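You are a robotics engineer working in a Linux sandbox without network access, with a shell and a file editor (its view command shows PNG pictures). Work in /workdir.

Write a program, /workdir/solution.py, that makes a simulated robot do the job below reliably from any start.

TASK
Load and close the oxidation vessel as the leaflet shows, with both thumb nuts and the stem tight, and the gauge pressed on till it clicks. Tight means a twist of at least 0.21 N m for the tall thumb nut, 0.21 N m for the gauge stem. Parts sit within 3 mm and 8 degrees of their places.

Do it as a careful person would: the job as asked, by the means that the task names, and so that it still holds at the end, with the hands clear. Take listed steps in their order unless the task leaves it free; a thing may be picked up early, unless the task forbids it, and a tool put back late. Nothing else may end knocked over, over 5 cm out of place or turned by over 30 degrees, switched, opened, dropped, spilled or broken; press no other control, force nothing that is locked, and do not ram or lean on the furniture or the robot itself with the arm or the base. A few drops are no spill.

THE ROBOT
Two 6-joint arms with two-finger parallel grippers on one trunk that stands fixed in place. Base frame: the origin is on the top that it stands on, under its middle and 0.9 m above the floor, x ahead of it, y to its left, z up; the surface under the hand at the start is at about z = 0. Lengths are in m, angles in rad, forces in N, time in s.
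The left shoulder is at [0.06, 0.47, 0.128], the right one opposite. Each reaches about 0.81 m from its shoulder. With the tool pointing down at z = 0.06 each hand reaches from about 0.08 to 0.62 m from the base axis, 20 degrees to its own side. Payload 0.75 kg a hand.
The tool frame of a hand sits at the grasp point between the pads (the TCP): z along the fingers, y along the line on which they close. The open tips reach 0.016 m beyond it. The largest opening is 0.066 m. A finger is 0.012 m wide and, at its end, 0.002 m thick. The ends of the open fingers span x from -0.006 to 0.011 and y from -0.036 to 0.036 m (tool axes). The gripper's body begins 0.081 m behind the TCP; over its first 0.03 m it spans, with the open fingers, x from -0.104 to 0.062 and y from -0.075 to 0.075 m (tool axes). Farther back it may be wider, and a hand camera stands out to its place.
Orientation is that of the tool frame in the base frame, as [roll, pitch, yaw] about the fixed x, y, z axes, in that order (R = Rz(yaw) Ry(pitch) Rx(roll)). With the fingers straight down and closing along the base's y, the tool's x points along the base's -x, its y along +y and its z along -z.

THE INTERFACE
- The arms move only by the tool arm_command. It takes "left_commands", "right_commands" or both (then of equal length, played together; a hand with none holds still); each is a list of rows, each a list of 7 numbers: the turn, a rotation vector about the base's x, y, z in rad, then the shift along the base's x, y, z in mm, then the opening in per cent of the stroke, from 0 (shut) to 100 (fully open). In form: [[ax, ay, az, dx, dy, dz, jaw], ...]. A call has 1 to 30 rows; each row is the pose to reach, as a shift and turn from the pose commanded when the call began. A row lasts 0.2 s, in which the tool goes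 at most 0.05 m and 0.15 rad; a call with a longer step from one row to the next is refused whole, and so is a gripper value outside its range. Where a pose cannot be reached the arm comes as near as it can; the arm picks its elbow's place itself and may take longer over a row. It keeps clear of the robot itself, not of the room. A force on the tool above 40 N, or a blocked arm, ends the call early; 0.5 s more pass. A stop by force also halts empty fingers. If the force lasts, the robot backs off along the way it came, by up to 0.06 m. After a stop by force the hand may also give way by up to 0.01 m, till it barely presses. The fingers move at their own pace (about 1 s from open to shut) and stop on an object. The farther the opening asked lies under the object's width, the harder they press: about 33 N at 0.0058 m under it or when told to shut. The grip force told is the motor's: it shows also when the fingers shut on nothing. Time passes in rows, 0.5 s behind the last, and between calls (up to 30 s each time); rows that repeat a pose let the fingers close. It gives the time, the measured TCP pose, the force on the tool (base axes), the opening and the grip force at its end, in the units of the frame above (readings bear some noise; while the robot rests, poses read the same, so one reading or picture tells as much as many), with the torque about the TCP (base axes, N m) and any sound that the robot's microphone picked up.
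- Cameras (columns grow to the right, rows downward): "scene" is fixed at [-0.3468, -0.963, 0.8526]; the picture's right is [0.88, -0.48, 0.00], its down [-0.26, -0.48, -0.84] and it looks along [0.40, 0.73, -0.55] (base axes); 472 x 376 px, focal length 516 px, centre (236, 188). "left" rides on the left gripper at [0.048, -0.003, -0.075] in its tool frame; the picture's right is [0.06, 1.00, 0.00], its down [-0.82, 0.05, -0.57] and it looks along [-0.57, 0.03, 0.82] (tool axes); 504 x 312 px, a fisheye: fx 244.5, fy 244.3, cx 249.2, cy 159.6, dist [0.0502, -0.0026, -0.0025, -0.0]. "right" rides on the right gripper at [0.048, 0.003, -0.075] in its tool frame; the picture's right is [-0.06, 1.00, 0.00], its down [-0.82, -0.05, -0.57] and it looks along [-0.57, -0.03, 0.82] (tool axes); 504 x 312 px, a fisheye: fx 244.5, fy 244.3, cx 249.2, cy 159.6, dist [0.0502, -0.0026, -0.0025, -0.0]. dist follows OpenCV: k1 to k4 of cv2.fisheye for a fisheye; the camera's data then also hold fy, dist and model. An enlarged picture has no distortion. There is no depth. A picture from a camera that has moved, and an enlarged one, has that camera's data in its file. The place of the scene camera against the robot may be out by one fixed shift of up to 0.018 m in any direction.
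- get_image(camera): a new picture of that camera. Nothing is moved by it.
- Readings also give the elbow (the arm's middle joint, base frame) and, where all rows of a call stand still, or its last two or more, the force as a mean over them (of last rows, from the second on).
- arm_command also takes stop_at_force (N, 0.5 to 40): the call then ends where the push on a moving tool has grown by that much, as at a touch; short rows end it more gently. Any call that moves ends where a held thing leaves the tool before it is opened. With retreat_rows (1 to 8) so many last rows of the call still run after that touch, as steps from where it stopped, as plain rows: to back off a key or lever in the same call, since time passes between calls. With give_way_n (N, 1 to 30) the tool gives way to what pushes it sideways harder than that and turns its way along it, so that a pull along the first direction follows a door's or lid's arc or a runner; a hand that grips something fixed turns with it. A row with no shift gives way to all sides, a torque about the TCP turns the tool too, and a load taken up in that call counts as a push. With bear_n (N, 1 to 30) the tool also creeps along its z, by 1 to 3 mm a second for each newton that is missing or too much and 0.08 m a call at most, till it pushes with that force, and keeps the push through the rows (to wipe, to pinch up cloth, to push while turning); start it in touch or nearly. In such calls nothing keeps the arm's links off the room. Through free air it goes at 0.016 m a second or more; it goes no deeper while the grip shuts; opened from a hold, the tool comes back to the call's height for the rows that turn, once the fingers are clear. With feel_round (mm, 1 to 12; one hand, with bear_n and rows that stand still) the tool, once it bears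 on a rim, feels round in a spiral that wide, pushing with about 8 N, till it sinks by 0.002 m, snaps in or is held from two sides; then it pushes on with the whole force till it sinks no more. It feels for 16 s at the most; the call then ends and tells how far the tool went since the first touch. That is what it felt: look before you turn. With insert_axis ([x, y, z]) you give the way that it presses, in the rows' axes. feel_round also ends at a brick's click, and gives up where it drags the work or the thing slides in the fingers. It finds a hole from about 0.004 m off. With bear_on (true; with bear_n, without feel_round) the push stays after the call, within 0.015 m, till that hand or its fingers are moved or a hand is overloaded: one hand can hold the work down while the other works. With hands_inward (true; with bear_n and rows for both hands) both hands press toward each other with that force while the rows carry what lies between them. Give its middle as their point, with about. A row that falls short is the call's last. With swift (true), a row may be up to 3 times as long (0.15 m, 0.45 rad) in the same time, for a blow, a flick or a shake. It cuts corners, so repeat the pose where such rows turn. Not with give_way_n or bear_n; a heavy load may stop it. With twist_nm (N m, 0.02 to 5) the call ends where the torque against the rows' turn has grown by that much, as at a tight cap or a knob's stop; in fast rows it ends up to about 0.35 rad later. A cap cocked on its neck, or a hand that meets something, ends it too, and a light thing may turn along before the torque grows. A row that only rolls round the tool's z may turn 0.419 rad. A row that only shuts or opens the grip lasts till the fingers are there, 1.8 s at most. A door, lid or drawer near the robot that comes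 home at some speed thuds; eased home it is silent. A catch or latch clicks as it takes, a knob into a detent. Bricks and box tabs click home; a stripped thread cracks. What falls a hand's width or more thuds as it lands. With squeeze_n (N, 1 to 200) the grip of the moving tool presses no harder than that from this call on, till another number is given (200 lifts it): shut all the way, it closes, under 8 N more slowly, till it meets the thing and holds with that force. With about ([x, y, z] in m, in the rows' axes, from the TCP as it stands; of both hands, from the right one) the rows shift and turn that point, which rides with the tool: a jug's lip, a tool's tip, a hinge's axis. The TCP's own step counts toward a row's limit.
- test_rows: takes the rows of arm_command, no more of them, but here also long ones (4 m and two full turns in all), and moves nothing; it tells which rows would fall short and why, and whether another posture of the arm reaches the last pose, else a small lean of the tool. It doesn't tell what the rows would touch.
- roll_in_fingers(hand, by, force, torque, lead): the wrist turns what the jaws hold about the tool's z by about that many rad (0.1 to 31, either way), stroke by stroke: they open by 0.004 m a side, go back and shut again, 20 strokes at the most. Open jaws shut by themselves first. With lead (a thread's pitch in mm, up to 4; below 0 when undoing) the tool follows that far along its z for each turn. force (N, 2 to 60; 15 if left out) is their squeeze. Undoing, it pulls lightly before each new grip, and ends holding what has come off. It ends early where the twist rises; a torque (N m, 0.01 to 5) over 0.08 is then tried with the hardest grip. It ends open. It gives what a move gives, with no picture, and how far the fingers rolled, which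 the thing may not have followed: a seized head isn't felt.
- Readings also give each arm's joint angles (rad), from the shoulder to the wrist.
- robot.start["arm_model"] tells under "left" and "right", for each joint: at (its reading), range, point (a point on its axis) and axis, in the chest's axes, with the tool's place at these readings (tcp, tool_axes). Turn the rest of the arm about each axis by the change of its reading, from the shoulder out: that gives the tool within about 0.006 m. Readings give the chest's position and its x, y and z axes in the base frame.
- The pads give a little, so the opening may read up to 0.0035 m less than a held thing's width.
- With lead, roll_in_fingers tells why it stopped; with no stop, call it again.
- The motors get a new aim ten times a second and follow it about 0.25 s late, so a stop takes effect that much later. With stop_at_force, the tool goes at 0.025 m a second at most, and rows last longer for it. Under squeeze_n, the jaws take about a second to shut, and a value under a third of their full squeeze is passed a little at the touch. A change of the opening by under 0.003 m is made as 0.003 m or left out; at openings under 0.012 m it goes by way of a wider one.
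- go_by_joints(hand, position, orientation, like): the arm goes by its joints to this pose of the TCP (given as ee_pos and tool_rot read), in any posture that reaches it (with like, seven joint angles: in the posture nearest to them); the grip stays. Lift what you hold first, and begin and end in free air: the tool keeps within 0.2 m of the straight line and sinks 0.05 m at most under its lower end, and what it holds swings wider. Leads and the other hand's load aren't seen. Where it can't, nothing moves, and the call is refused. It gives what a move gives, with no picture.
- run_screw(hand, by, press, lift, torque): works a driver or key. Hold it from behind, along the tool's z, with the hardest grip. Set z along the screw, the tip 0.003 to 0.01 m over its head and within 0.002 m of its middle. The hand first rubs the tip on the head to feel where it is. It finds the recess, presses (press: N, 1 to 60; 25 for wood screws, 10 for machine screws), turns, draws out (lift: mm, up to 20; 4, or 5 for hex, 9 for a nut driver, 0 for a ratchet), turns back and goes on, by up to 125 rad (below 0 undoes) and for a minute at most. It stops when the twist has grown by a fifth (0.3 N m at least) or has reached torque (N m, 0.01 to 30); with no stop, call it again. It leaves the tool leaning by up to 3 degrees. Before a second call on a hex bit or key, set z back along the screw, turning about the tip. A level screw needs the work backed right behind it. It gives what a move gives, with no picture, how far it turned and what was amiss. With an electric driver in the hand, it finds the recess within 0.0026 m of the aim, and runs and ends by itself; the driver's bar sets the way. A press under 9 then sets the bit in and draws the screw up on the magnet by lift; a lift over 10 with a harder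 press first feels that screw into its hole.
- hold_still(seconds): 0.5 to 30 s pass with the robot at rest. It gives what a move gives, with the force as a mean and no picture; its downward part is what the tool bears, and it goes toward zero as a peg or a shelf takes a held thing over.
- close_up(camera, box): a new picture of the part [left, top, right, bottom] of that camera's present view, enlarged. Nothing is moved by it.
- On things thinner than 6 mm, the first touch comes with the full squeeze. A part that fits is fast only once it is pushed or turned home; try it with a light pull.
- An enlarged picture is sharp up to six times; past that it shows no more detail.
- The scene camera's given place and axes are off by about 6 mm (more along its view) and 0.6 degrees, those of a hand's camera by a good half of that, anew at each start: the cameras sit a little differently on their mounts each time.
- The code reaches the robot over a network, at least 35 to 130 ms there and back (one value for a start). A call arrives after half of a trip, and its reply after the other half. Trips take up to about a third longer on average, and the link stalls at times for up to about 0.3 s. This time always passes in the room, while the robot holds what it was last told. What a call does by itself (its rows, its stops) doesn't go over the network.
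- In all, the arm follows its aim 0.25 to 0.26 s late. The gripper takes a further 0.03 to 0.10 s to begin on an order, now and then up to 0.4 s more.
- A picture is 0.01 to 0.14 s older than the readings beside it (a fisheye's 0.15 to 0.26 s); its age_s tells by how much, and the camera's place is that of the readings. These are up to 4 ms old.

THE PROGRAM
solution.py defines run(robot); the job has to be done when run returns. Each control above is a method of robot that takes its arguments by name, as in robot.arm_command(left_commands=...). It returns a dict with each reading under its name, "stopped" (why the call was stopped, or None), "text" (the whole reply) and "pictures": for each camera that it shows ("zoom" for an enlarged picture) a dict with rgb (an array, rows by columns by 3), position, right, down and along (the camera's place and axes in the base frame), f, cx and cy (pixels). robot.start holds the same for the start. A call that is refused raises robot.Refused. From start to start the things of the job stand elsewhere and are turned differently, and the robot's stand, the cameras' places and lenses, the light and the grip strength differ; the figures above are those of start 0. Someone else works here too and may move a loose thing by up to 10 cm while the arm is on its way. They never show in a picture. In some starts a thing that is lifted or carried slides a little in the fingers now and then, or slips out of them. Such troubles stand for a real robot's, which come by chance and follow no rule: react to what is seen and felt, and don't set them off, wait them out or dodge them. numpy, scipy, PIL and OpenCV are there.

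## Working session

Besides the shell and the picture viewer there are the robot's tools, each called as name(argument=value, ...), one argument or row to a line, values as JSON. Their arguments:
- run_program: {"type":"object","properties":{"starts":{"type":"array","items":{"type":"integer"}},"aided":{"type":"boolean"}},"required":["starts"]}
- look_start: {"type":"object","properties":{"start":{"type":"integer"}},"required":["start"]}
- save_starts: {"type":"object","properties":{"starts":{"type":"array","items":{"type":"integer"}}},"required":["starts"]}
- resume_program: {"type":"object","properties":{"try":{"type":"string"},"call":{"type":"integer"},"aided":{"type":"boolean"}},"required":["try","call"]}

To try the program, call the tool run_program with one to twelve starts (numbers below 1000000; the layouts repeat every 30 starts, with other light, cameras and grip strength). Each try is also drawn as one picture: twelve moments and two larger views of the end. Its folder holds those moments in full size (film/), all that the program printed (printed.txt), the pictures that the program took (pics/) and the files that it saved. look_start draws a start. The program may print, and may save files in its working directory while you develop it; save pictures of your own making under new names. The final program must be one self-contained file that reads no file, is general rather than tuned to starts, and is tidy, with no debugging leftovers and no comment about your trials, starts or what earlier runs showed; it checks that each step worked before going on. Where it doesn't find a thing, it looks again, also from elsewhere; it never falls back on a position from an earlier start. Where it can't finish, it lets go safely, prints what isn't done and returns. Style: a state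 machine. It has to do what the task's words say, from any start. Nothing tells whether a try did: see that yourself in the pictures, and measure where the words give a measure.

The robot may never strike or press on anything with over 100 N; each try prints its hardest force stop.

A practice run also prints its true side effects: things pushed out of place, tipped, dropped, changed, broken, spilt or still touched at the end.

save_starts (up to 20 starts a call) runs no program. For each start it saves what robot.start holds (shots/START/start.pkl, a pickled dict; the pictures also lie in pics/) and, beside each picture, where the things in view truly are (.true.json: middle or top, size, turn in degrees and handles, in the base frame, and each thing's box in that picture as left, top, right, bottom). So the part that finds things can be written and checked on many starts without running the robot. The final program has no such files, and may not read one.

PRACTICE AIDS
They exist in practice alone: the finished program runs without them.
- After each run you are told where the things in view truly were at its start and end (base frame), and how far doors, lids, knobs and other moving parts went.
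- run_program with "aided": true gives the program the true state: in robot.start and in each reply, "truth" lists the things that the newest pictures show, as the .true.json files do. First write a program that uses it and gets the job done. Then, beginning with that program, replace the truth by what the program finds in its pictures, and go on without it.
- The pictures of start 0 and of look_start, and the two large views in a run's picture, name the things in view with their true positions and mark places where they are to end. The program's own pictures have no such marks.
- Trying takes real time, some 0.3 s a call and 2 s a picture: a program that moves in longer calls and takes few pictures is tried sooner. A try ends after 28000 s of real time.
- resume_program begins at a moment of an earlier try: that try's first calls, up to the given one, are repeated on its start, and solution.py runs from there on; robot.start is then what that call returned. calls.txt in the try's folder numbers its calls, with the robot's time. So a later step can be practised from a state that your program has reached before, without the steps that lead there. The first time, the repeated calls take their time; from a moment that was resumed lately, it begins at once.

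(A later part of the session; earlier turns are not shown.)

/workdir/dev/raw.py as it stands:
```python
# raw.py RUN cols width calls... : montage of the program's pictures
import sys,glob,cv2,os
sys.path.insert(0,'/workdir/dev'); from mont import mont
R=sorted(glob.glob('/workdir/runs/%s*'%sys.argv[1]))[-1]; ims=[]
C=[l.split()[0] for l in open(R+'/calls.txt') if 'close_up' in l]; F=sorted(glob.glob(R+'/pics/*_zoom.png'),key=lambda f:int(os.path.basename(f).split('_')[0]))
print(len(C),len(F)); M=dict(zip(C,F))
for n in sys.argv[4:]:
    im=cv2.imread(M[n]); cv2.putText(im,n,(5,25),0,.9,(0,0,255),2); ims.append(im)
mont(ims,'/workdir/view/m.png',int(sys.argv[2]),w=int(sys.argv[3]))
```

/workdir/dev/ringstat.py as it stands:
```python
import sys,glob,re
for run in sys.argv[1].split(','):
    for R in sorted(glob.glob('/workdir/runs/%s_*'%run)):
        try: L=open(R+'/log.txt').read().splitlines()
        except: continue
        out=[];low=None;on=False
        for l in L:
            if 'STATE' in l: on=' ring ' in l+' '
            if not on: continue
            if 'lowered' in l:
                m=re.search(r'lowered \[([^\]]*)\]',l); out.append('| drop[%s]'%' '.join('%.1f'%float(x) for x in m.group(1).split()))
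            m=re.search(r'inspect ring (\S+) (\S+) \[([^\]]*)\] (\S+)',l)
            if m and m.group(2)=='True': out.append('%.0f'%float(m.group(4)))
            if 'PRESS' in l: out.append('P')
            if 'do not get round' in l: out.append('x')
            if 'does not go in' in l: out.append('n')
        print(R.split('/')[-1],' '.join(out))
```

run_program(
  starts=[148,152,122,124,137,145,138,140,144,112,107,121],
  aided=true,
)

```text
start 148: the program ran to its end; ended at 422 s after 209 calls; force stops 0; side effects: none; picture: runs/049_start148/film.png
truly, at the start (base frame, m): glass liner middle [0.426, 0.132, 0.042], turned -109.0 degrees; copper coil middle [0.333, -0.091, 0.037], turned 143.0 degrees; white liner cover middle [0.053, 0.12, 0.009], turned -60.0 degrees; hold-down spring middle [0.308, 0.293, 0.008], turned -175.0 degrees; black seal ring middle [0.268, 0.22, 0.018], turned -113.0 degrees; steel vessel head middle [0.295, -0.23, 0.025], turned 97.0 degrees; steel washer middle [0.241, 0.155, 0.017], turned -113.0 degrees; steel washer middle [0.221, 0.109, 0.017], turned -113.0 degrees; copper gasket middle [0.132, -0.097, 0.017], turned -75.0 degrees; tall thumb nut middle [0.412, -0.134, 0.012], turned 25.0 degrees; tall thumb nut middle [0.128, -0.176, 0.02], turned 67.0 degrees; gauge stem middle [0.397, 0.208, 0.012], turned -42.0 degrees; pressure gauge middle [0.103, -0.302, 0.02], turned 12.0 degrees; rib board middle [0.244, 0.164, 0.008], turned -113.0 degrees; peg board middle [0.129, -0.086, 0.011], turned -75.0 degrees; leaflet middle [0.613, -0.049, 0.133], turned -79.0 degrees
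truly, at the end (base frame, m): glass liner middle [0.291, 0.02, 0.062], turned -22.0 degrees; copper coil middle [0.29, 0.019, 0.061], turned 125.0 degrees; white liner cover middle [0.29, 0.02, 0.11], turned 90.0 degrees; hold-down spring middle [0.291, 0.02, 0.118], turned 36.0 degrees; black seal ring middle [0.291, 0.019, 0.09], turned 86.0 degrees; steel vessel head middle [0.295, -0.23, 0.025], turned 97.0 degrees; steel washer middle [0.241, 0.155, 0.017], turned -113.0 degrees; steel washer middle [0.221, 0.109, 0.017], turned -113.0 degrees; copper gasket middle [0.132, -0.097, 0.017], turned -75.0 degrees; tall thumb nut middle [0.412, -0.134, 0.012], turned 25.0 degrees; tall thumb nut middle [0.128, -0.176, 0.02], turned 67.0 degrees; gauge stem middle [0.397, 0.208, 0.012], turned -42.0 degrees; pressure gauge middle [0.103, -0.302, 0.02], turned 12.0 degrees; rib board middle [0.244, 0.164, 0.008], turned -113.0 degrees; peg board middle [0.129, -0.086, 0.011], turned -75.0 degrees; leaflet middle [0.613, -0.049, 0.133], turned -79.0 degrees
check: the ring is not home

start 152: the program ran to its end; ended at 416 s after 208 calls; force stops 0; side effects: none; picture: runs/049_start152/film.png
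truly, at the start (base frame, m): glass liner middle [0.412, -0.048, 0.042], turned -168.0 degrees; copper coil middle [0.325, 0.097, 0.037], turned 89.0 degrees; white liner cover middle [0.127, 0.353, 0.009], turned -130.0 degrees; hold-down spring middle [0.124, 0.134, 0.008], turned -4.0 degrees; black seal ring middle [0.306, 0.313, 0.018], turned -84.0 degrees; steel vessel head middle [0.344, -0.184, 0.025], turned -117.0 degrees; steel washer middle [0.313, 0.243, 0.017], turned -84.0 degrees; steel washer middle [0.319, 0.193, 0.017], turned -84.0 degrees; copper gasket middle [0.215, -0.198, 0.017], turned -82.0 degrees; tall thumb nut middle [0.121, -0.168, 0.012], turned -29.0 degrees; tall thumb nut middle [0.236, -0.065, 0.012], turned 78.0 degrees; gauge stem middle [0.06, -0.101, 0.012], turned 139.0 degrees; pressure gauge middle [0.166, -0.354, 0.02], turned 93.0 degrees; peg board middle [0.213, -0.187, 0.011], turned -82.0 degrees; rib board middle [0.312, 0.253, 0.008], turned -84.0 degrees; leaflet middle [0.569, -0.133, 0.133], turned -87.0 degrees
truly, at the end (base frame, m): glass liner middle [0.29, 0.02, 0.062], turned -79.0 degrees; copper coil middle [0.29, 0.02, 0.061], turned -48.0 degrees; white liner cover middle [0.29, 0.021, 0.11], turned -22.0 degrees; hold-down spring middle [0.291, 0.021, 0.118], turned -122.0 degrees; black seal ring middle [0.289, 0.02, 0.09], turned 77.0 degrees; steel vessel head middle [0.344, -0.184, 0.025], turned -117.0 degrees; steel washer middle [0.313, 0.243, 0.017], turned -84.0 degrees; steel washer middle [0.319, 0.193, 0.017], turned -84.0 degrees; copper gasket middle [0.215, -0.198, 0.017], turned -82.0 degrees; tall thumb nut middle [0.121, -0.168, 0.012], turned -29.0 degrees; tall thumb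 nut middle [0.236, -0.065, 0.012], turned 78.0 degrees; gauge stem middle [0.06, -0.101, 0.012], turned 139.0 degrees; pressure gauge middle [0.166, -0.354, 0.02], turned 93.0 degrees; peg board middle [0.213, -0.187, 0.011], turned -82.0 degrees; rib board middle [0.312, 0.253, 0.008], turned -84.0 degrees; leaflet middle [0.569, -0.133, 0.133], turned -87.0 degrees
check: the ring is not home

start 122: the program ran to its end; ended at 436 s after 219 calls; force stops 0; side effects: none; picture: runs/049_start122/film.png
truly, at the start (base frame, m): glass liner middle [0.412, -0.048, 0.042], turned -168.0 degrees; copper coil middle [0.326, 0.097, 0.037], turned 89.0 degrees; white liner cover middle [0.127, 0.353, 0.009], turned -130.0 degrees; hold-down spring middle [0.124, 0.134, 0.008], turned -5.0 degrees; black seal ring middle [0.306, 0.312, 0.018], turned -84.0 degrees; steel vessel head middle [0.344, -0.184, 0.025], turned -117.0 degrees; steel washer middle [0.314, 0.243, 0.017], turned -84.0 degrees; steel washer middle [0.319, 0.193, 0.017], turned -84.0 degrees; copper gasket middle [0.214, -0.199, 0.017], turned -82.0 degrees; tall thumb nut middle [0.121, -0.168, 0.012], turned -29.0 degrees; tall thumb nut middle [0.236, -0.065, 0.012], turned 78.0 degrees; gauge stem middle [0.06, -0.101, 0.012], turned 139.0 degrees; pressure gauge middle [0.166, -0.354, 0.02], turned 93.0 degrees; peg board middle [0.213, -0.187, 0.011], turned -82.0 degrees; rib board middle [0.312, 0.253, 0.008], turned -84.0 degrees; leaflet middle [0.569, -0.134, 0.133], turned -87.0 degrees
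truly, at the end (base frame, m): glass liner middle [0.29, 0.019, 0.062], turned -62.0 degrees; copper coil middle [0.29, 0.02, 0.061], turned 50.0 degrees; white liner cover middle [0.29, 0.019, 0.11], turned -23.0 degrees; hold-down spring middle [0.29, 0.019, 0.118], turned 123.0 degrees; black seal ring middle [0.29, 0.02, 0.09], turned 80.0 degrees; steel vessel head middle [0.344, -0.184, 0.025], turned -117.0 degrees; steel washer middle [0.314, 0.243, 0.017], turned -84.0 degrees; steel washer middle [0.319, 0.193, 0.017], turned -84.0 degrees; copper gasket middle [0.214, -0.199, 0.017], turned -82.0 degrees; tall thumb nut middle [0.121, -0.168, 0.012], turned -29.0 degrees; tall thumb nut middle [0.236, -0.065, 0.012], turned 78.0 degrees; gauge stem middle [0.06, -0.101, 0.012], turned 139.0 degrees; pressure gauge middle [0.166, -0.354, 0.02], turned 93.0 degrees; peg board middle [0.213, -0.187, 0.011], turned -82.0 degrees; rib board middle [0.312, 0.253, 0.008], turned -84.0 degrees; leaflet middle [0.569, -0.134, 0.133], turned -87.0 degrees
reach: the spring is not where it was
check: the ring is not home

start 124: the program ran to its end; ended at 451 s after 222 calls; force stops 0; side effects: none; picture: runs/049_start124/film.png
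truly, at the start (base frame, m): glass liner middle [0.443, 0.158, 0.042], turned 153.0 degrees; copper coil middle [0.55, 0.285, 0.037], turned 124.0 degrees; white liner cover middle [0.388, -0.012, 0.009], turned 159.0 degrees; hold-down spring middle [0.171, 0.017, 0.008], turned -180.0 degrees; black seal ring middle [0.23, 0.248, 0.018], turned -77.0 degrees; steel vessel head middle [0.322, -0.268, 0.025], turned -73.0 degrees; steel washer middle [0.246, 0.18, 0.017], turned -77.0 degrees; steel washer middle [0.257, 0.132, 0.017], turned -77.0 degrees; copper gasket middle [0.137, -0.175, 0.017], turned -67.0 degrees; tall thumb nut middle [0.097, 0.147, 0.012], turned -173.0 degrees; tall thumb nut middle [0.221, -0.314, 0.014], turned -167.0 degrees; gauge stem middle [0.396, -0.092, 0.012], turned 53.0 degrees; pressure gauge middle [0.328, -0.105, 0.02], turned -115.0 degrees; rib board middle [0.244, 0.19, 0.008], turned -77.0 degrees; peg board middle [0.132, -0.164, 0.011], turned -67.0 degrees; leaflet middle [0.586, -0.168, 0.133], turned -79.0 degrees
truly, at the end (base frame, m): glass liner middle [0.289, 0.02, 0.062], turned -24.0 degrees; copper coil middle [0.289, 0.019, 0.061], turned 88.0 degrees; white liner cover middle [0.288, 0.02, 0.11], turned 144.0 degrees; hold-down spring middle [0.288, 0.02, 0.118], turned -179.0 degrees; black seal ring middle [0.288, 0.02, 0.09], turned 89.0 degrees; steel vessel head middle [0.322, -0.268, 0.025], turned -73.0 degrees; steel washer middle [0.246, 0.18, 0.017], turned -77.0 degrees; steel washer middle [0.257, 0.132, 0.017], turned -77.0 degrees; copper gasket middle [0.137, -0.175, 0.017], turned -67.0 degrees; tall thumb nut middle [0.097, 0.147, 0.012], turned -173.0 degrees; tall thumb nut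 middle [0.221, -0.314, 0.014], turned -167.0 degrees; gauge stem middle [0.396, -0.092, 0.012], turned 53.0 degrees; pressure gauge middle [0.328, -0.105, 0.02], turned -115.0 degrees; rib board middle [0.244, 0.19, 0.008], turned -77.0 degrees; peg board middle [0.132, -0.164, 0.011], turned -67.0 degrees; steel ball pot middle [0.307, -0.602, 0.016], turned -78.0 degrees
check: the ring is not home

start 137: the program ran to its end; ended at 412 s after 199 calls; force stops 0; side effects: none; picture: runs/049_start137/film.png
truly, at the start (base frame, m): glass liner middle [0.357, 0.341, 0.042], turned 122.0 degrees; copper coil middle [0.212, 0.037, 0.037], turned -5.0 degrees; white liner cover middle [0.379, 0.134, 0.009], turned 145.0 degrees; hold-down spring middle [0.45, 0.152, 0.008], turned 33.0 degrees; black seal ring middle [0.246, 0.288, 0.018], turned -126.0 degrees; steel vessel head middle [0.337, -0.304, 0.025], turned -121.0 degrees; steel washer middle [0.205, 0.232, 0.017], turned -126.0 degrees; steel washer middle [0.176, 0.191, 0.017], turned -126.0 degrees; copper gasket middle [0.189, -0.201, 0.017], turned -84.0 degrees; tall thumb nut middle [0.074, -0.13, 0.012], turned 162.0 degrees; tall thumb nut middle [0.076, -0.299, 0.014], turned 65.0 degrees; gauge stem middle [0.337, -0.054, 0.012], turned 163.0 degrees; pressure gauge middle [0.278, -0.083, 0.02], turned 79.0 degrees; rib board middle [0.211, 0.24, 0.008], turned -126.0 degrees; peg board middle [0.187, -0.189, 0.011], turned -84.0 degrees; leaflet middle [0.571, -0.133, 0.133], turned -96.0 degrees
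truly, at the end (base frame, m): glass liner middle [0.29, 0.02, 0.062], turned -145.0 degrees; copper coil middle [0.29, 0.02, 0.061], turned -108.0 degrees; white liner cover middle [0.29, 0.021, 0.11], turned 69.0 degrees; hold-down spring middle [0.29, 0.02, 0.118], turned -12.0 degrees; black seal ring middle [0.289, 0.02, 0.09], turned 87.0 degrees; steel vessel head middle [0.337, -0.304, 0.025], turned -121.0 degrees; steel washer middle [0.205, 0.231, 0.017], turned -126.0 degrees; steel washer middle [0.176, 0.191, 0.017], turned -126.0 degrees; copper gasket middle [0.189, -0.201, 0.017], turned -84.0 degrees; tall thumb nut middle [0.074, -0.13, 0.012], turned 162.0 degrees; tall thumb nut middle [0.076, -0.299, 0.014], turned 65.0 degrees; gauge stem middle [0.337, -0.054, 0.012], turned 163.0 degrees; pressure gauge middle [0.278, -0.083, 0.02], turned 79.0 degrees; rib board middle [0.211, 0.24, 0.008], turned -126.0 degrees; peg board middle [0.187, -0.189, 0.011], turned -84.0 degrees; leaflet middle [0.571, -0.133, 0.133], turned -96.0 degrees
check: the ring is not home

start 145: the program ran to its end; ended at 458 s after 234 calls; force stops 0; side effects: none; picture: runs/049_start145/film.png
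truly, at the start (base frame, m): glass liner middle [0.356, 0.149, 0.042], turned 162.0 degrees; copper coil middle [0.378, 0.082, 0.037], turned 171.0 degrees; white liner cover middle [0.198, 0.062, 0.009], turned -28.0 degrees; hold-down spring middle [0.141, 0.296, 0.008], turned 83.0 degrees; black seal ring middle [0.254, 0.283, 0.018], turned -94.0 degrees; steel vessel head middle [0.393, -0.215, 0.025], turned -86.0 degrees; steel washer middle [0.249, 0.213, 0.017], turned -94.0 degrees; steel washer middle [0.245, 0.163, 0.017], turned -94.0 degrees; copper gasket middle [0.222, -0.189, 0.017], turned -94.0 degrees; tall thumb nut middle [0.186, -0.253, 0.016], turned 176.0 degrees; tall thumb nut middle [0.128, -0.124, 0.014], turned 149.0 degrees; gauge stem middle [0.328, -0.035, 0.012], turned -154.0 degrees; pressure gauge middle [0.216, -0.351, 0.02], turned 90.0 degrees; rib board middle [0.249, 0.223, 0.008], turned -94.0 degrees; peg board middle [0.223, -0.177, 0.011], turned -94.0 degrees; leaflet middle [0.587, -0.145, 0.133], turned -96.0 degrees
truly, at the end (base frame, m): glass liner middle [0.29, 0.019, 0.062], turned -90.0 degrees; copper coil middle [0.289, 0.019, 0.061], turned 63.0 degrees; white liner cover middle [0.29, 0.019, 0.11], turned -45.0 degrees; hold-down spring middle [0.29, 0.019, 0.118], turned 165.0 degrees; black seal ring middle [0.289, 0.019, 0.09], turned 97.0 degrees; steel vessel head middle [0.393, -0.215, 0.025], turned -86.0 degrees; steel washer middle [0.248, 0.213, 0.017], turned -94.0 degrees; steel washer middle [0.245, 0.164, 0.017], turned -94.0 degrees; copper gasket middle [0.222, -0.189, 0.017], turned -94.0 degrees; tall thumb nut middle [0.186, -0.253, 0.016], turned 176.0 degrees; tall thumb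 nut middle [0.128, -0.124, 0.014], turned 149.0 degrees; gauge stem middle [0.328, -0.035, 0.012], turned -154.0 degrees; pressure gauge middle [0.216, -0.351, 0.02], turned 90.0 degrees; rib board middle [0.249, 0.223, 0.008], turned -94.0 degrees; peg board middle [0.223, -0.177, 0.011], turned -94.0 degrees; steel ball pot middle [0.307, -0.602, 0.016], turned -78.0 degrees
reach: the liner is not where it was
lift: the spring is not in the hand
check: the ring is not home

start 138: the program ran to its end; ended at 371 s after 190 calls; force stops 0; side effects: none; picture: runs/049_start138/film.png
truly, at the start (base frame, m): glass liner middle [0.323, 0.198, 0.042], turned 58.0 degrees; copper coil middle [0.374, 0.352, 0.037], turned -168.0 degrees; white liner cover middle [0.398, 0.161, 0.009], turned -2.0 degrees; hold-down spring middle [0.186, 0.163, 0.008], turned -103.0 degrees; black seal ring middle [0.22, 0.446, 0.018], turned -101.0 degrees; steel vessel head middle [0.353, -0.063, 0.025], turned -39.0 degrees; steel washer middle [0.207, 0.377, 0.017], turned -101.0 degrees; steel washer middle [0.198, 0.328, 0.017], turned -101.0 degrees; copper gasket middle [0.205, -0.054, 0.017], turned -86.0 degrees; tall thumb nut middle [0.293, -0.107, 0.012], turned -149.0 degrees; tall thumb nut middle [0.392, 0.051, 0.012], turned -11.0 degrees; gauge stem middle [0.086, 0.059, 0.012], turned 117.0 degrees; pressure gauge middle [0.154, -0.246, 0.02], turned 84.0 degrees; peg board middle [0.204, -0.042, 0.011], turned -86.0 degrees; rib board middle [0.209, 0.387, 0.008], turned -101.0 degrees; leaflet middle [0.6, 0.039, 0.133], turned -83.0 degrees
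truly, at the end (base frame, m): glass liner middle [0.29, 0.121, 0.062], turned 60.0 degrees; copper coil middle [0.289, 0.122, 0.061], turned -75.0 degrees; white liner cover middle [0.29, 0.121, 0.11], turned 1.0 degrees; hold-down spring middle [0.29, 0.122, 0.118], turned -111.0 degrees; black seal ring middle [0.29, 0.122, 0.09], turned -98.0 degrees; steel vessel head middle [0.353, -0.063, 0.025], turned -39.0 degrees; steel washer middle [0.207, 0.377, 0.017], turned -101.0 degrees; steel washer middle [0.198, 0.328, 0.017], turned -101.0 degrees; copper gasket middle [0.205, -0.054, 0.017], turned -86.0 degrees; tall thumb nut middle [0.293, -0.107, 0.012], turned -149.0 degrees; tall thumb nut middle [0.392, 0.051, 0.012], turned -11.0 degrees; gauge stem middle [0.086, 0.059, 0.012], turned 117.0 degrees; pressure gauge middle [0.154, -0.246, 0.02], turned 84.0 degrees; peg board middle [0.204, -0.042, 0.011], turned -86.0 degrees; rib board middle [0.209, 0.387, 0.008], turned -101.0 degrees; steel ball pot middle [0.307, -0.502, 0.016], turned -78.0 degrees
check: the ring is not home

start 140: the program ran to its end; ended at 402 s after 204 calls; force stops 0; side effects: none; picture: runs/049_start140/film.png
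truly, at the start (base frame, m): glass liner middle [0.253, 0.3, 0.042], turned 155.0 degrees; copper coil middle [0.426, -0.019, 0.037], turned 133.0 degrees; white liner cover middle [0.514, 0.078, 0.009], turned -141.0 degrees; black seal ring middle [0.22, 0.215, 0.018], turned -90.0 degrees; steel vessel head middle [0.423, -0.342, 0.025], turned 93.0 degrees; steel washer middle [0.221, 0.145, 0.017], turned -90.0 degrees; steel washer middle [0.221, 0.095, 0.017], turned -90.0 degrees; copper gasket middle [0.259, -0.308, 0.017], turned -89.0 degrees; tall thumb nut middle [0.246, -0.082, 0.012], turned -68.0 degrees; tall thumb nut middle [0.16, -0.327, 0.014], turned 169.0 degrees; gauge stem middle [0.342, -0.18, 0.012], turned -73.0 degrees; pressure gauge middle [0.157, -0.231, 0.02], turned -25.0 degrees; leaflet middle [0.59, -0.218, 0.133], turned -87.0 degrees; rib board middle [0.22, 0.155, 0.008], turned -90.0 degrees; peg board middle [0.259, -0.296, 0.011], turned -89.0 degrees
truly, at the end (base frame, m): glass liner middle [0.34, -0.031, 0.062], turned -116.0 degrees; copper coil middle [0.34, -0.031, 0.061], turned 122.0 degrees; white liner cover middle [0.341, -0.031, 0.11], turned 175.0 degrees; hold-down spring middle [0.341, -0.031, 0.118], turned -58.0 degrees; black seal ring middle [0.339, -0.031, 0.09], turned 110.0 degrees; steel vessel head middle [0.423, -0.342, 0.025], turned 93.0 degrees; steel washer middle [0.221, 0.145, 0.017], turned -90.0 degrees; steel washer middle [0.221, 0.095, 0.017], turned -90.0 degrees; copper gasket middle [0.259, -0.308, 0.017], turned -89.0 degrees; tall thumb nut middle [0.246, -0.082, 0.012], turned -68.0 degrees; tall thumb nut middle [0.16, -0.327, 0.014], turned 169.0 degrees; gauge stem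 middle [0.342, -0.18, 0.012], turned -73.0 degrees; pressure gauge middle [0.157, -0.231, 0.02], turned -25.0 degrees; rib board middle [0.22, 0.155, 0.008], turned -90.0 degrees; leaflet middle [0.59, -0.218, 0.133], turned -87.0 degrees; peg board middle [0.259, -0.296, 0.011], turned -89.0 degrees
reach: the spring is not where it was
check: the ring is not home

start 144: the program ran to its end; ended at 452 s after 220 calls; force stops 0; side effects: none; picture: runs/049_start144/film.png
truly, at the start (base frame, m): glass liner middle [0.498, 0.248, 0.042], turned 18.0 degrees; copper coil middle [0.211, 0.311, 0.037], turned -9.0 degrees; white liner cover middle [0.48, 0.032, 0.009], turned 29.0 degrees; hold-down spring middle [0.258, 0.015, 0.008], turned 6.0 degrees; black seal ring middle [0.163, 0.171, 0.018], turned -111.0 degrees; steel vessel head middle [0.146, -0.273, 0.025], turned 89.0 degrees; steel washer middle [0.138, 0.105, 0.017], turned -111.0 degrees; steel washer middle [0.121, 0.058, 0.017], turned -111.0 degrees; copper gasket middle [0.245, -0.262, 0.017], turned -90.0 degrees; tall thumb nut middle [0.341, -0.256, 0.012], turned 29.0 degrees; tall thumb nut middle [0.343, -0.384, 0.014], turned -48.0 degrees; gauge stem middle [0.42, -0.145, 0.012], turned 111.0 degrees; pressure gauge middle [0.44, -0.053, 0.02], turned 153.0 degrees; peg board middle [0.245, -0.25, 0.011], turned -90.0 degrees; rib board middle [0.142, 0.114, 0.008], turned -111.0 degrees; leaflet middle [0.661, -0.174, 0.133], turned -93.0 degrees
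truly, at the end (base frame, m): glass liner middle [0.34, -0.031, 0.062], turned 68.0 degrees; copper coil middle [0.34, -0.032, 0.061], turned -142.0 degrees; white liner cover middle [0.34, -0.031, 0.11], turned 15.0 degrees; hold-down spring middle [0.339, -0.031, 0.118], turned -43.0 degrees; black seal ring middle [0.34, -0.032, 0.09], turned 120.0 degrees; steel vessel head middle [0.146, -0.273, 0.025], turned 89.0 degrees; steel washer middle [0.138, 0.105, 0.017], turned -111.0 degrees; steel washer middle [0.121, 0.058, 0.017], turned -111.0 degrees; copper gasket middle [0.245, -0.262, 0.017], turned -90.0 degrees; tall thumb nut middle [0.341, -0.256, 0.012], turned 29.0 degrees; tall thumb nut middle [0.343, -0.384, 0.014], turned -48.0 degrees; gauge stem middle [0.42, -0.145, 0.012], turned 111.0 degrees; pressure gauge middle [0.44, -0.053, 0.02], turned 153.0 degrees; peg board middle [0.245, -0.25, 0.011], turned -90.0 degrees; rib board middle [0.142, 0.115, 0.008], turned -111.0 degrees; leaflet middle [0.661, -0.174, 0.133], turned -93.0 degrees
reach: the spring is not where it was
check: the ring is not home

start 112: the program ran to its end; ended at 381 s after 190 calls; force stops 0; side effects: none; picture: runs/049_start112/film.png
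truly, at the start (base frame, m): glass liner middle [0.215, 0.177, 0.042], turned -14.0 degrees; copper coil middle [0.35, 0.207, 0.037], turned 171.0 degrees; white liner cover middle [0.467, 0.221, 0.009], turned -100.0 degrees; hold-down spring middle [0.405, 0.376, 0.008], turned 15.0 degrees; black seal ring middle [0.106, 0.256, 0.018], turned -92.0 degrees; steel vessel head middle [0.272, -0.1, 0.025], turned 143.0 degrees; steel washer middle [0.104, 0.186, 0.017], turned -92.0 degrees; steel washer middle [0.102, 0.136, 0.017], turned -92.0 degrees; copper gasket middle [0.106, -0.188, 0.017], turned -110.0 degrees; tall thumb nut middle [0.121, -0.242, 0.016], turned -30.0 degrees; tall thumb nut middle [0.099, -0.007, 0.012], turned 0.0 degrees; gauge stem middle [0.292, 0.021, 0.012], turned 62.0 degrees; pressure gauge middle [0.038, -0.271, 0.02], turned -176.0 degrees; leaflet middle [0.525, -0.075, 0.133], turned -86.0 degrees; rib board middle [0.104, 0.196, 0.008], turned -92.0 degrees; peg board middle [0.11, -0.176, 0.011], turned -110.0 degrees
truly, at the end (base frame, m): glass liner middle [0.24, 0.07, 0.062], turned -13.0 degrees; copper coil middle [0.239, 0.07, 0.061], turned 168.0 degrees; white liner cover middle [0.24, 0.07, 0.11], turned -26.0 degrees; hold-down spring middle [0.24, 0.071, 0.118], turned 107.0 degrees; black seal ring middle [0.24, 0.071, 0.09], turned -89.0 degrees; steel vessel head middle [0.272, -0.1, 0.025], turned 143.0 degrees; steel washer middle [0.104, 0.186, 0.017], turned -92.0 degrees; steel washer middle [0.102, 0.136, 0.017], turned -92.0 degrees; copper gasket middle [0.106, -0.188, 0.017], turned -110.0 degrees; tall thumb nut middle [0.121, -0.242, 0.016], turned -30.0 degrees; tall thumb nut middle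 [0.099, -0.007, 0.012], turned 0.0 degrees; gauge stem middle [0.292, 0.021, 0.012], turned 62.0 degrees; pressure gauge middle [0.038, -0.271, 0.02], turned -176.0 degrees; rib board middle [0.104, 0.196, 0.008], turned -92.0 degrees; peg board middle [0.11, -0.176, 0.011], turned -110.0 degrees; steel ball pot middle [0.257, -0.552, 0.016], turned -78.0 degrees
check: the ring is not home

start 107: the program ran to its end; ended at 373 s after 190 calls; force stops 0; side effects: none; picture: runs/049_start107/film.png
truly, at the start (base frame, m): glass liner middle [0.357, 0.342, 0.042], turned 122.0 degrees; copper coil middle [0.212, 0.037, 0.037], turned -5.0 degrees; white liner cover middle [0.379, 0.134, 0.009], turned 145.0 degrees; hold-down spring middle [0.45, 0.152, 0.008], turned 33.0 degrees; black seal ring middle [0.246, 0.288, 0.018], turned -126.0 degrees; steel vessel head middle [0.337, -0.304, 0.025], turned -121.0 degrees; steel washer middle [0.205, 0.232, 0.017], turned -126.0 degrees; steel washer middle [0.176, 0.191, 0.017], turned -126.0 degrees; copper gasket middle [0.189, -0.201, 0.017], turned -84.0 degrees; tall thumb nut middle [0.074, -0.13, 0.012], turned 162.0 degrees; tall thumb nut middle [0.076, -0.299, 0.014], turned 65.0 degrees; gauge stem middle [0.337, -0.054, 0.012], turned 163.0 degrees; pressure gauge middle [0.278, -0.083, 0.02], turned 79.0 degrees; leaflet middle [0.571, -0.133, 0.133], turned -96.0 degrees; rib board middle [0.211, 0.24, 0.008], turned -126.0 degrees; peg board middle [0.188, -0.189, 0.011], turned -84.0 degrees
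truly, at the end (base frame, m): glass liner middle [0.289, 0.019, 0.062], turned -162.0 degrees; copper coil middle [0.288, 0.019, 0.061], turned -3.0 degrees; white liner cover middle [0.29, 0.02, 0.11], turned -34.0 degrees; hold-down spring middle [0.29, 0.019, 0.118], turned 5.0 degrees; black seal ring middle [0.289, 0.019, 0.09], turned 89.0 degrees; steel vessel head middle [0.337, -0.304, 0.025], turned -121.0 degrees; steel washer middle [0.205, 0.232, 0.017], turned -126.0 degrees; steel washer middle [0.176, 0.191, 0.017], turned -126.0 degrees; copper gasket middle [0.189, -0.201, 0.017], turned -84.0 degrees; tall thumb nut middle [0.074, -0.13, 0.012], turned 162.0 degrees; tall thumb nut middle [0.076, -0.299, 0.014], turned 65.0 degrees; gauge stem middle [0.337, -0.054, 0.012], turned 163.0 degrees; pressure gauge middle [0.278, -0.083, 0.02], turned 79.0 degrees; peg board middle [0.188, -0.189, 0.011], turned -84.0 degrees; rib board middle [0.211, 0.24, 0.008], turned -126.0 degrees; leaflet middle [0.571, -0.133, 0.133], turned -96.0 degrees
check: the ring is not home

start 121: the program ran to its end; ended at 532 s after 254 calls; force stops 0; side effects: none; picture: runs/049_start121/film.png
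truly, at the start (base frame, m): glass liner middle [0.298, -0.161, 0.042], turned 103.0 degrees; copper coil middle [0.305, 0.19, 0.037], turned -3.0 degrees; white liner cover middle [0.315, 0.086, 0.009], turned 5.0 degrees; hold-down spring middle [0.377, 0.071, 0.008], turned -152.0 degrees; black seal ring middle [0.147, 0.203, 0.018], turned -85.0 degrees; steel vessel head middle [0.272, -0.282, 0.025], turned 10.0 degrees; steel washer middle [0.154, 0.133, 0.017], turned -85.0 degrees; steel washer middle [0.158, 0.083, 0.017], turned -85.0 degrees; copper gasket middle [0.091, -0.261, 0.017], turned -80.0 degrees; tall thumb nut middle [0.11, -0.075, 0.012], turned 42.0 degrees; tall thumb nut middle [0.047, -0.217, 0.017], turned -103.0 degrees; gauge stem middle [0.386, 0.001, 0.012], turned 81.0 degrees; pressure gauge middle [0.139, -0.16, 0.02], turned 156.0 degrees; leaflet middle [0.551, -0.076, 0.133], turned -81.0 degrees; rib board middle [0.153, 0.143, 0.008], turned -85.0 degrees; peg board middle [0.088, -0.249, 0.011], turned -80.0 degrees
truly, at the end (base frame, m): glass liner middle [0.239, -0.03, 0.062], turned 103.0 degrees; copper coil middle [0.239, -0.03, 0.061], turned -123.0 degrees; white liner cover middle [0.239, -0.029, 0.11], turned -17.0 degrees; hold-down spring middle [0.239, -0.029, 0.118], turned 96.0 degrees; black seal ring middle [0.239, -0.031, 0.09], turned 108.0 degrees; steel vessel head middle [0.272, -0.282, 0.025], turned 10.0 degrees; steel washer middle [0.153, 0.133, 0.017], turned -85.0 degrees; steel washer middle [0.158, 0.083, 0.017], turned -85.0 degrees; copper gasket middle [0.091, -0.261, 0.017], turned -80.0 degrees; tall thumb nut middle [0.11, -0.075, 0.012], turned 42.0 degrees; tall thumb nut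 middle [0.047, -0.217, 0.017], turned -103.0 degrees; gauge stem middle [0.386, 0.001, 0.012], turned 81.0 degrees; pressure gauge middle [0.139, -0.16, 0.02], turned 156.0 degrees; rib board middle [0.153, 0.143, 0.008], turned -85.0 degrees; peg board middle [0.088, -0.249, 0.011], turned -80.0 degrees; leaflet middle [0.551, -0.076, 0.133], turned -81.0 degrees
carry: the left arm was stopped: stopped in row 6 (left hand): the held thing left the tool; the commanded pose is now the measured one
check: the ring is not home
```

```bash
cd /workdir; python3 dev/ringstat.py 049; for s in runs/049_*; do echo $s; grep -h -E "\] unhook|PRESS" $s/log.txt | sed -e 's/  */ /g' -e 's/\[ /[/g' | cut -c1-150; done
```

```text
049_start107 | drop[0.5 1.4 23.0] 27 P 0
049_start112 | drop[-0.9 -3.2 21.6] 31 P 1
049_start121 | drop[0.4 2.5 23.4] 29 P 0
049_start122 | drop[1.3 -1.1 21.4] 18 P 1
049_start124 | drop[2.2 -1.5 21.5] 29 P 1
049_start137 | drop[0.8 1.9 23.6] 25 P 1
049_start138 | drop[-0.7 -1.6 23.1] 24 P 1
049_start140 | drop[2.0 -1.0 22.2] 22 P 1
049_start144 | drop[-1.1 0.9 23.3] 23 P 0
049_start145 | drop[0.8 -2.2 22.7] 26 P 0
049_start148 | drop[-0.2 2.3 25.1] 26 P 0
049_start152 | drop[-0.5 1.5 22.9] 25 P 1
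runs/049_start107
[182 362] unhook [-5.81 -6. -9.91] [2.3, -3.7, 1.6] [([0.291, 0.021, 0.104], 27, 0.084, 93.0)]
[183 364] unhook [-0.54 -1.45 -4.41] [-0.8, 0.4, -0.1] [([0.29, 0.02, 0.103], 18, 0.088, 92.0)]
[184 366] unhook [0.46 0.97 -19.21] [0.2, 1.5, 0.4] [([0.289, 0.019, 0.09], 0, 0.088, 89.0)]
[185 367] unhooked [0.8 0.38 -1.39] [0.5, -1.0, 6.5] [([0.289, 0.019, 0.09], 0, 0.088, 89.0)]
[186 370] PRESS 5 [1.2, -1.7, 6.6] [289.48 20.07 106.88] [([0.289, 0.019, 0.09], 0, 0.088, 89.0)]
runs/049_start112
[182 369] unhook [4.52 10.02 -10.98] [1.2, -0.3, 2.1] [([0.239, 0.067, 0.105], 31, 0.083, -86.0)]
[183 372] unhook [-0.04 -0.83 -2.19] [1.7, -4.2, 0.9] [([0.24, 0.071, 0.09], 0, 0.088, -89.0)]
[184 373] unhook [-0.45 -0.5 -18.94] [0.4, -1.6, 0.7] [([0.24, 0.071, 0.09], 0, 0.088, -89.0)]
[185 374] unhooked [-0.14 -0.44 -0.84] [0.5, -0.3, 5.9] [([0.24, 0.071, 0.09], 0, 0.088, -89.0)]
[186 377] PRESS 5 [-0.8, -0.6, 6.6] [250.17 71.13 106.98] [([0.24, 0.071, 0.09], 0, 0.088, -89.0)]
runs/049_start121
[246 520] unhook [-5.32 -9.14 -10.38] [0.5, 0.5, 1.9] [([0.24, -0.027, 0.104], 30, 0.082, 111.0)]
[247 522] unhook [-1.72 0.01 -1.66] [2.6, 5.9, 0.3] [([0.239, -0.031, 0.09], 0, 0.088, 108.0)]
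[248 524] unhook [3.02 -0.8 -18.96] [2.7, 5.8, 0.3] [([0.239, -0.031, 0.09], 0, 0.088, 108.0)]
[249 525] unhooked [-2.74 1.02 -1.8 ] [-0.3, 1.6, 2.1] [([0.239, -0.031, 0.09], 0, 0.088, 108.0)]
[250 528] PRESS 5 [-0.1, 2.7, 8.8] [244.26 -31.54 107.53] [([0.239, -0.031, 0.09], 0, 0.088, 108.0)]
runs/049_start122
[211 425] unhook [-5.02 0.61 -5.14] [0.7, -1.1, 1.4] [([0.291, 0.02, 0.103], 18, 0.091, 83.0)]
[212 427] unhook [-0.76 -0.19 -2.24] [3.7, -5.5, 0.1] [([0.29, 0.02, 0.102], 16, 0.09, 82.0)]
[213 428] unhook [-0.41 0.22 -18.95] [3.7, -6.1, 1.1] [([0.29, 0.02, 0.098], 15, 0.086, 82.0)]
[214 430] unhooked [1.28 0.24 -1.35] [0.3, -1.8, 6.2] [([0.29, 0.02, 0.09], 0, 0.088, 81.0)]
[215 432] PRESS 5 [1.4, -1.4, 6.9] [285.42 20.82 107.39] [([0.29, 0.02, 0.09], 0, 0.088, 81.0)]
runs/049_start124
[214 439] unhook [-9.49 0.21 -9.7 ] [1.6, -1.8, 1.3] [([0.291, 0.02, 0.105], 29, 0.089, 90.0)]
[215 442] unhook [-3.71 -0.94 -4.18] [3.9, -6.2, 3.3] [([0.291, 0.02, 0.112], 0, 0.11, 90.0)]
[216 443] unhook [3.43 1.47 -18.78] [1.9, -3.6, 1.2] [([0.288, 0.02, 0.09], 0, 0.088, 89.0)]
[217 445] unhooked [2.4 0.93 -0.91] [-2.4, 1.6, 7.1] [([0.288, 0.02, 0.09], 0, 0.088, 89.0)]
[218 448] PRESS 5 [-2.7, 1.6, 6.1] [290.75 16.99 107. ] [([0.288, 0.02, 0.09], 0, 0.088, 89.0)]
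runs/049_start137
[191 400] unhook [-4.25 -7.2 -9.28] [0.8, 0.9, 0.7] [([0.29, 0.022, 0.105], 25, 0.086, 91.0)]
[192 403] unhook [-1.43 -0.95 -4.84] [-2.4, 4.9, -0.5] [([0.29, 0.021, 0.104], 17, 0.091, 89.0)]
[193 404] unhook [0.54 1.5 -19.1 ] [0.5, 0.2, 1.1] [([0.289, 0.02, 0.09], 0, 0.088, 87.0)]
[194 406] unhooked [1.01 0.25 -1.6 ] [0.2, -1.6, 9.0] [([0.289, 0.02, 0.09], 0, 0.088, 87.0)]
[195 409] PRESS 5 [-0.3, -1.7, 7.8] [291.44 21.37 106.97] [([0.289, 0.02, 0.09], 0, 0.088, 87.0)]
runs/049_start138
[182 359] unhook [1.72 8.12 -8.11] [1.6, -1.2, 2.2] [([0.29, 0.12, 0.105], 23, 0.091, -98.0)]
[183 362] unhook [0.43 0.22 -3.2 ] [2.6, -4.4, 0.7] [([0.29, 0.122, 0.09], 0, 0.088, -98.0)]
[184 363] unhook [-0.23 -0.08 -19.68] [0.3, -0.5, 0.4] [([0.29, 0.122, 0.09], 0, 0.088, -98.0)]
[185 364] unhooked [-0.75 -0.07 -1.79] [-0.7, -0.7, 11.2] [([0.29, 0.122, 0.09], 0, 0.088, -98.0)]
[186 367] PRESS 5 [-0.4, -1.7, 7.2] [290.04 121.2 107.9 ] [([0.29, 0.122, 0.09], 0, 0.088, -98.0)]
runs/049_start140
[196 390] unhook [-7.63 0.88 -7.95] [3.1, 5.4, 1.4] [([0.342, -0.031, 0.102], 23, 0.086, 109.0)]
[197 392] unhook [0.36 0.37 -2.66] [4.7, 5.0, 0.5] [([0.341, -0.031, 0.101], 20, 0.089, 111.0)]
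[198 394] unhook [1.54 -1.2 -21.06] [0.3, 0.1, 1.9] [([0.341, -0.031, 0.101], 20, 0.089, 111.0)]
[199 395] unhooked [-0.03 -0.71 -0.04] [-0.2, 0.6, 6.6] [([0.339, -0.031, 0.09], 0, 0.088, 110.0)]
[200 398] PRESS 5 [0.8, 0.5, 6.3] [341.64 -35.9 107.54] [([0.339, -0.031, 0.09], 0, 0.088, 110.0)]
runs/049_start144
[212 440] unhook [5.54 -3.91 -8.13] [1.0, 1.0, 1.1] [([0.34, -0.031, 0.104], 17, 0.091, 119.0)]
[213 442] unhook [0.63 -0.27 -2.54] [-1.3, -0.1, 1.0] [([0.34, -0.031, 0.103], 15, 0.092, 119.0)]
[214 444] unhook [-0.64 -0.2 -18.22] [0.2, 1.5, 1.6] [([0.341, -0.032, 0.09], 0, 0.088, 120.0)]
[215 445] unhooked [-0.74 -0.13 -1.59] [-1.4, -3.3, 2.8] [([0.341, -0.032, 0.09], 0, 0.088, 120.0)]
[216 448] PRESS 5 [1.0, -0.7, 6.4] [340.2 -29.11 107.03] [([0.341, -0.032, 0.09], 0, 0.088, 120.0)]
runs/049_start145
[226 446] unhook [-5.76 5.07 -7.64] [2.4, -3.5, 1.7] [([0.292, 0.018, 0.105], 26, 0.085, 95.0)]
[227 449] unhook [-0.69 1.13 -2.45] [3.7, -6.1, 0.6] [([0.289, 0.019, 0.09], 0, 0.088, 97.0)]
[228 450] unhook [0.45 0.39 -17.76] [3.7, -6.7, 1.2] [([0.289, 0.019, 0.09], 0, 0.088, 97.0)]
[229 451] unhooked [0.65 0.06 -1.85] [1.0, -1.8, 4.5] [([0.289, 0.019, 0.09], 0, 0.088, 97.0)]
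[230 454] PRESS 5 [1.1, -1.8, 8.0] [296.04 26.19 106.46] [([0.289, 0.019, 0.09], 0, 0.088, 97.0)]
runs/049_start148
[201 410] unhook [2.78 -8.47 -8.71] [1.0, -2.0, 2.2] [([0.29, 0.021, 0.104], 26, 0.087, 84.0)]
[202 413] unhook [0.79 -0.38 -3.79] [-2.7, 5.7, -1.2] [([0.29, 0.02, 0.103], 18, 0.089, 86.0)]
[203 414] unhook [0.8 -0.31 -15.49] [-1.5, 3.1, -0.3] [([0.291, 0.019, 0.09], 0, 0.088, 86.0)]
[204 416] unhooked [-0.2 1.02 -3.2 ] [0.7, -0.9, 1.4] [([0.291, 0.019, 0.09], 0, 0.088, 86.0)]
[205 419] PRESS 5 [-2.0, 0.8, 8.1] [283.55 19.86 106.08] [([0.291, 0.019, 0.09], 0, 0.088, 86.0)]
runs/049_start152
[200 404] unhook [0.54 -7.62 -6.29] [1.2, -0.8, 2.1] [([0.289, 0.022, 0.104], 25, 0.087, 83.0)]
[201 407] unhook [-1.89 -3.21 -1.62] [-2.8, 8.5, 0.5] [([0.29, 0.019, 0.103], 18, 0.09, 83.0)]
[202 408] unhook [-2.29 -2.62 -20.12] [-4.4, 12.6, 1.2] [([0.291, 0.019, 0.103], 17, 0.09, 84.0)]
[203 410] unhooked [-2.67 -1.33 -19.03] [-2.7, 12.7, 22.1] [([0.291, 0.019, 0.103], 16, 0.091, 84.0)]
[204 413] PRESS 5 [-2.7, 11.6, 7.5] [290.27 20.79 125.22] [([0.291, 0.019, 0.103], 15, 0.092, 85.0)]
```

```bash
cd /workdir && export OMP_NUM_THREADS=1 OPENBLAS_NUM_THREADS=1; W=170 dev/lg 049_start152 188 210 xxx | grep -v -E "SPRING|TRUTH" | head -40; python3 dev/raw.py 049_start152 3 500 198 200 208
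```

```text
[189 386] STATE check ring left
[190 386] f108_mix q 0.46 n 1463 p [283.4 17.5 0.7] d [0.5 -0. 1.2] lean 0.3
[190 386] f109_RING q 0.31 n 188 p [281.7 17.1 87.6] d [-1.8 -0.9 -0.8] lean 0.5
[190 386] f110_RING q 0.75 n 438 p [283.1 18.4 101.7] d [-0.5 1. -0.3] lean 25.2
[190 386] inspect ring 0.7527 True [0.37 0.44 13.27] 24.8651
[190 386] inspect spring 0.6452 True [0.84 0.09 -0.82] 0.2855
[190 386] TROUBLE check the ring is not home [([0.289, 0.022, 0.104], 25, 0.087, 83.0)]
[190 386] STATE recover ring left
[190 386] STATE plan ring left
[190 386] PLAN 0.88 left (52, 3, 0) tilt 0 [-1.1 0.87 0.94 0.02 1.48 -1.17] None
[190 386] STATE reach ring left
[194 397] f112_mix q 0.40 n 1571 p [284.6 18.5 -2.5] d [0.9 -0.2 -2.5] lean 0.3
[195 401] approach [0.18 0.59 0.72]
[196 401] f113_mix q 0.42 n 1445 p [283.8 18. -1. ] d [-0.5 -0.3 1.5] lean 0.6
[196 401] grasp miss [0.03 0.51 3.72] 0.006
[198 403] f114_mix q 0.40 n 1479 p [284.1 17.8 -1.3] d [0.3 -0. -0.2] lean 0.7
[198 403] grasp depth [-0.11 0.99 3. ]
[200 404] f115_mix q 0.43 n 1439 p [283.9 17.9 -1.1] d [-0.2 -0. 0.2] lean 0.7
[200 404] grasp depth [-0.31 0.39 -1.95]
[200 404] STATE unhook ring left
[200 404] unhook [0.54 -7.62 -6.29] [1.2, -0.8, 2.1] [([0.289, 0.022, 0.104], 25, 0.087, 83.0)]
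[201 407] unhook [-1.89 -3.21 -1.62] [-2.8, 8.5, 0.5] [([0.29, 0.019, 0.103], 18, 0.09, 83.0)]
[202 408] unhook [-2.29 -2.62 -20.12] [-4.4, 12.6, 1.2] [([0.291, 0.019, 0.103], 17, 0.09, 84.0)]
[203 410] unhooked [-2.67 -1.33 -19.03] [-2.7, 12.7, 22.1] [([0.291, 0.019, 0.103], 16, 0.091, 84.0)]
[203 410] STATE press ring left
[204 413] PRESS 5 [-2.7, 11.6, 7.5] [290.27 20.79 125.22] [([0.291, 0.019, 0.103], 15, 0.092, 85.0)]
[207 416] STATE check ring left
[208 416] f116_mix q 0.48 n 1580 p [284.2 18.1 0.3] d [0.1 -0.3 1.4] lean 0.2
[208 416] f117_RING q 0.78 n 301 p [284.2 18.7 87.8] d [-0.2 0.4 -0.3] lean 0.6
[208 416] inspect ring 0.7798 True [0.36 0.21 -0.3 ] 0.7776
[208 416] inspect spring 0.5561 True [0.91 -0.5 0.71] 0.7868
[208 416] STATE plan head left
77 77
```

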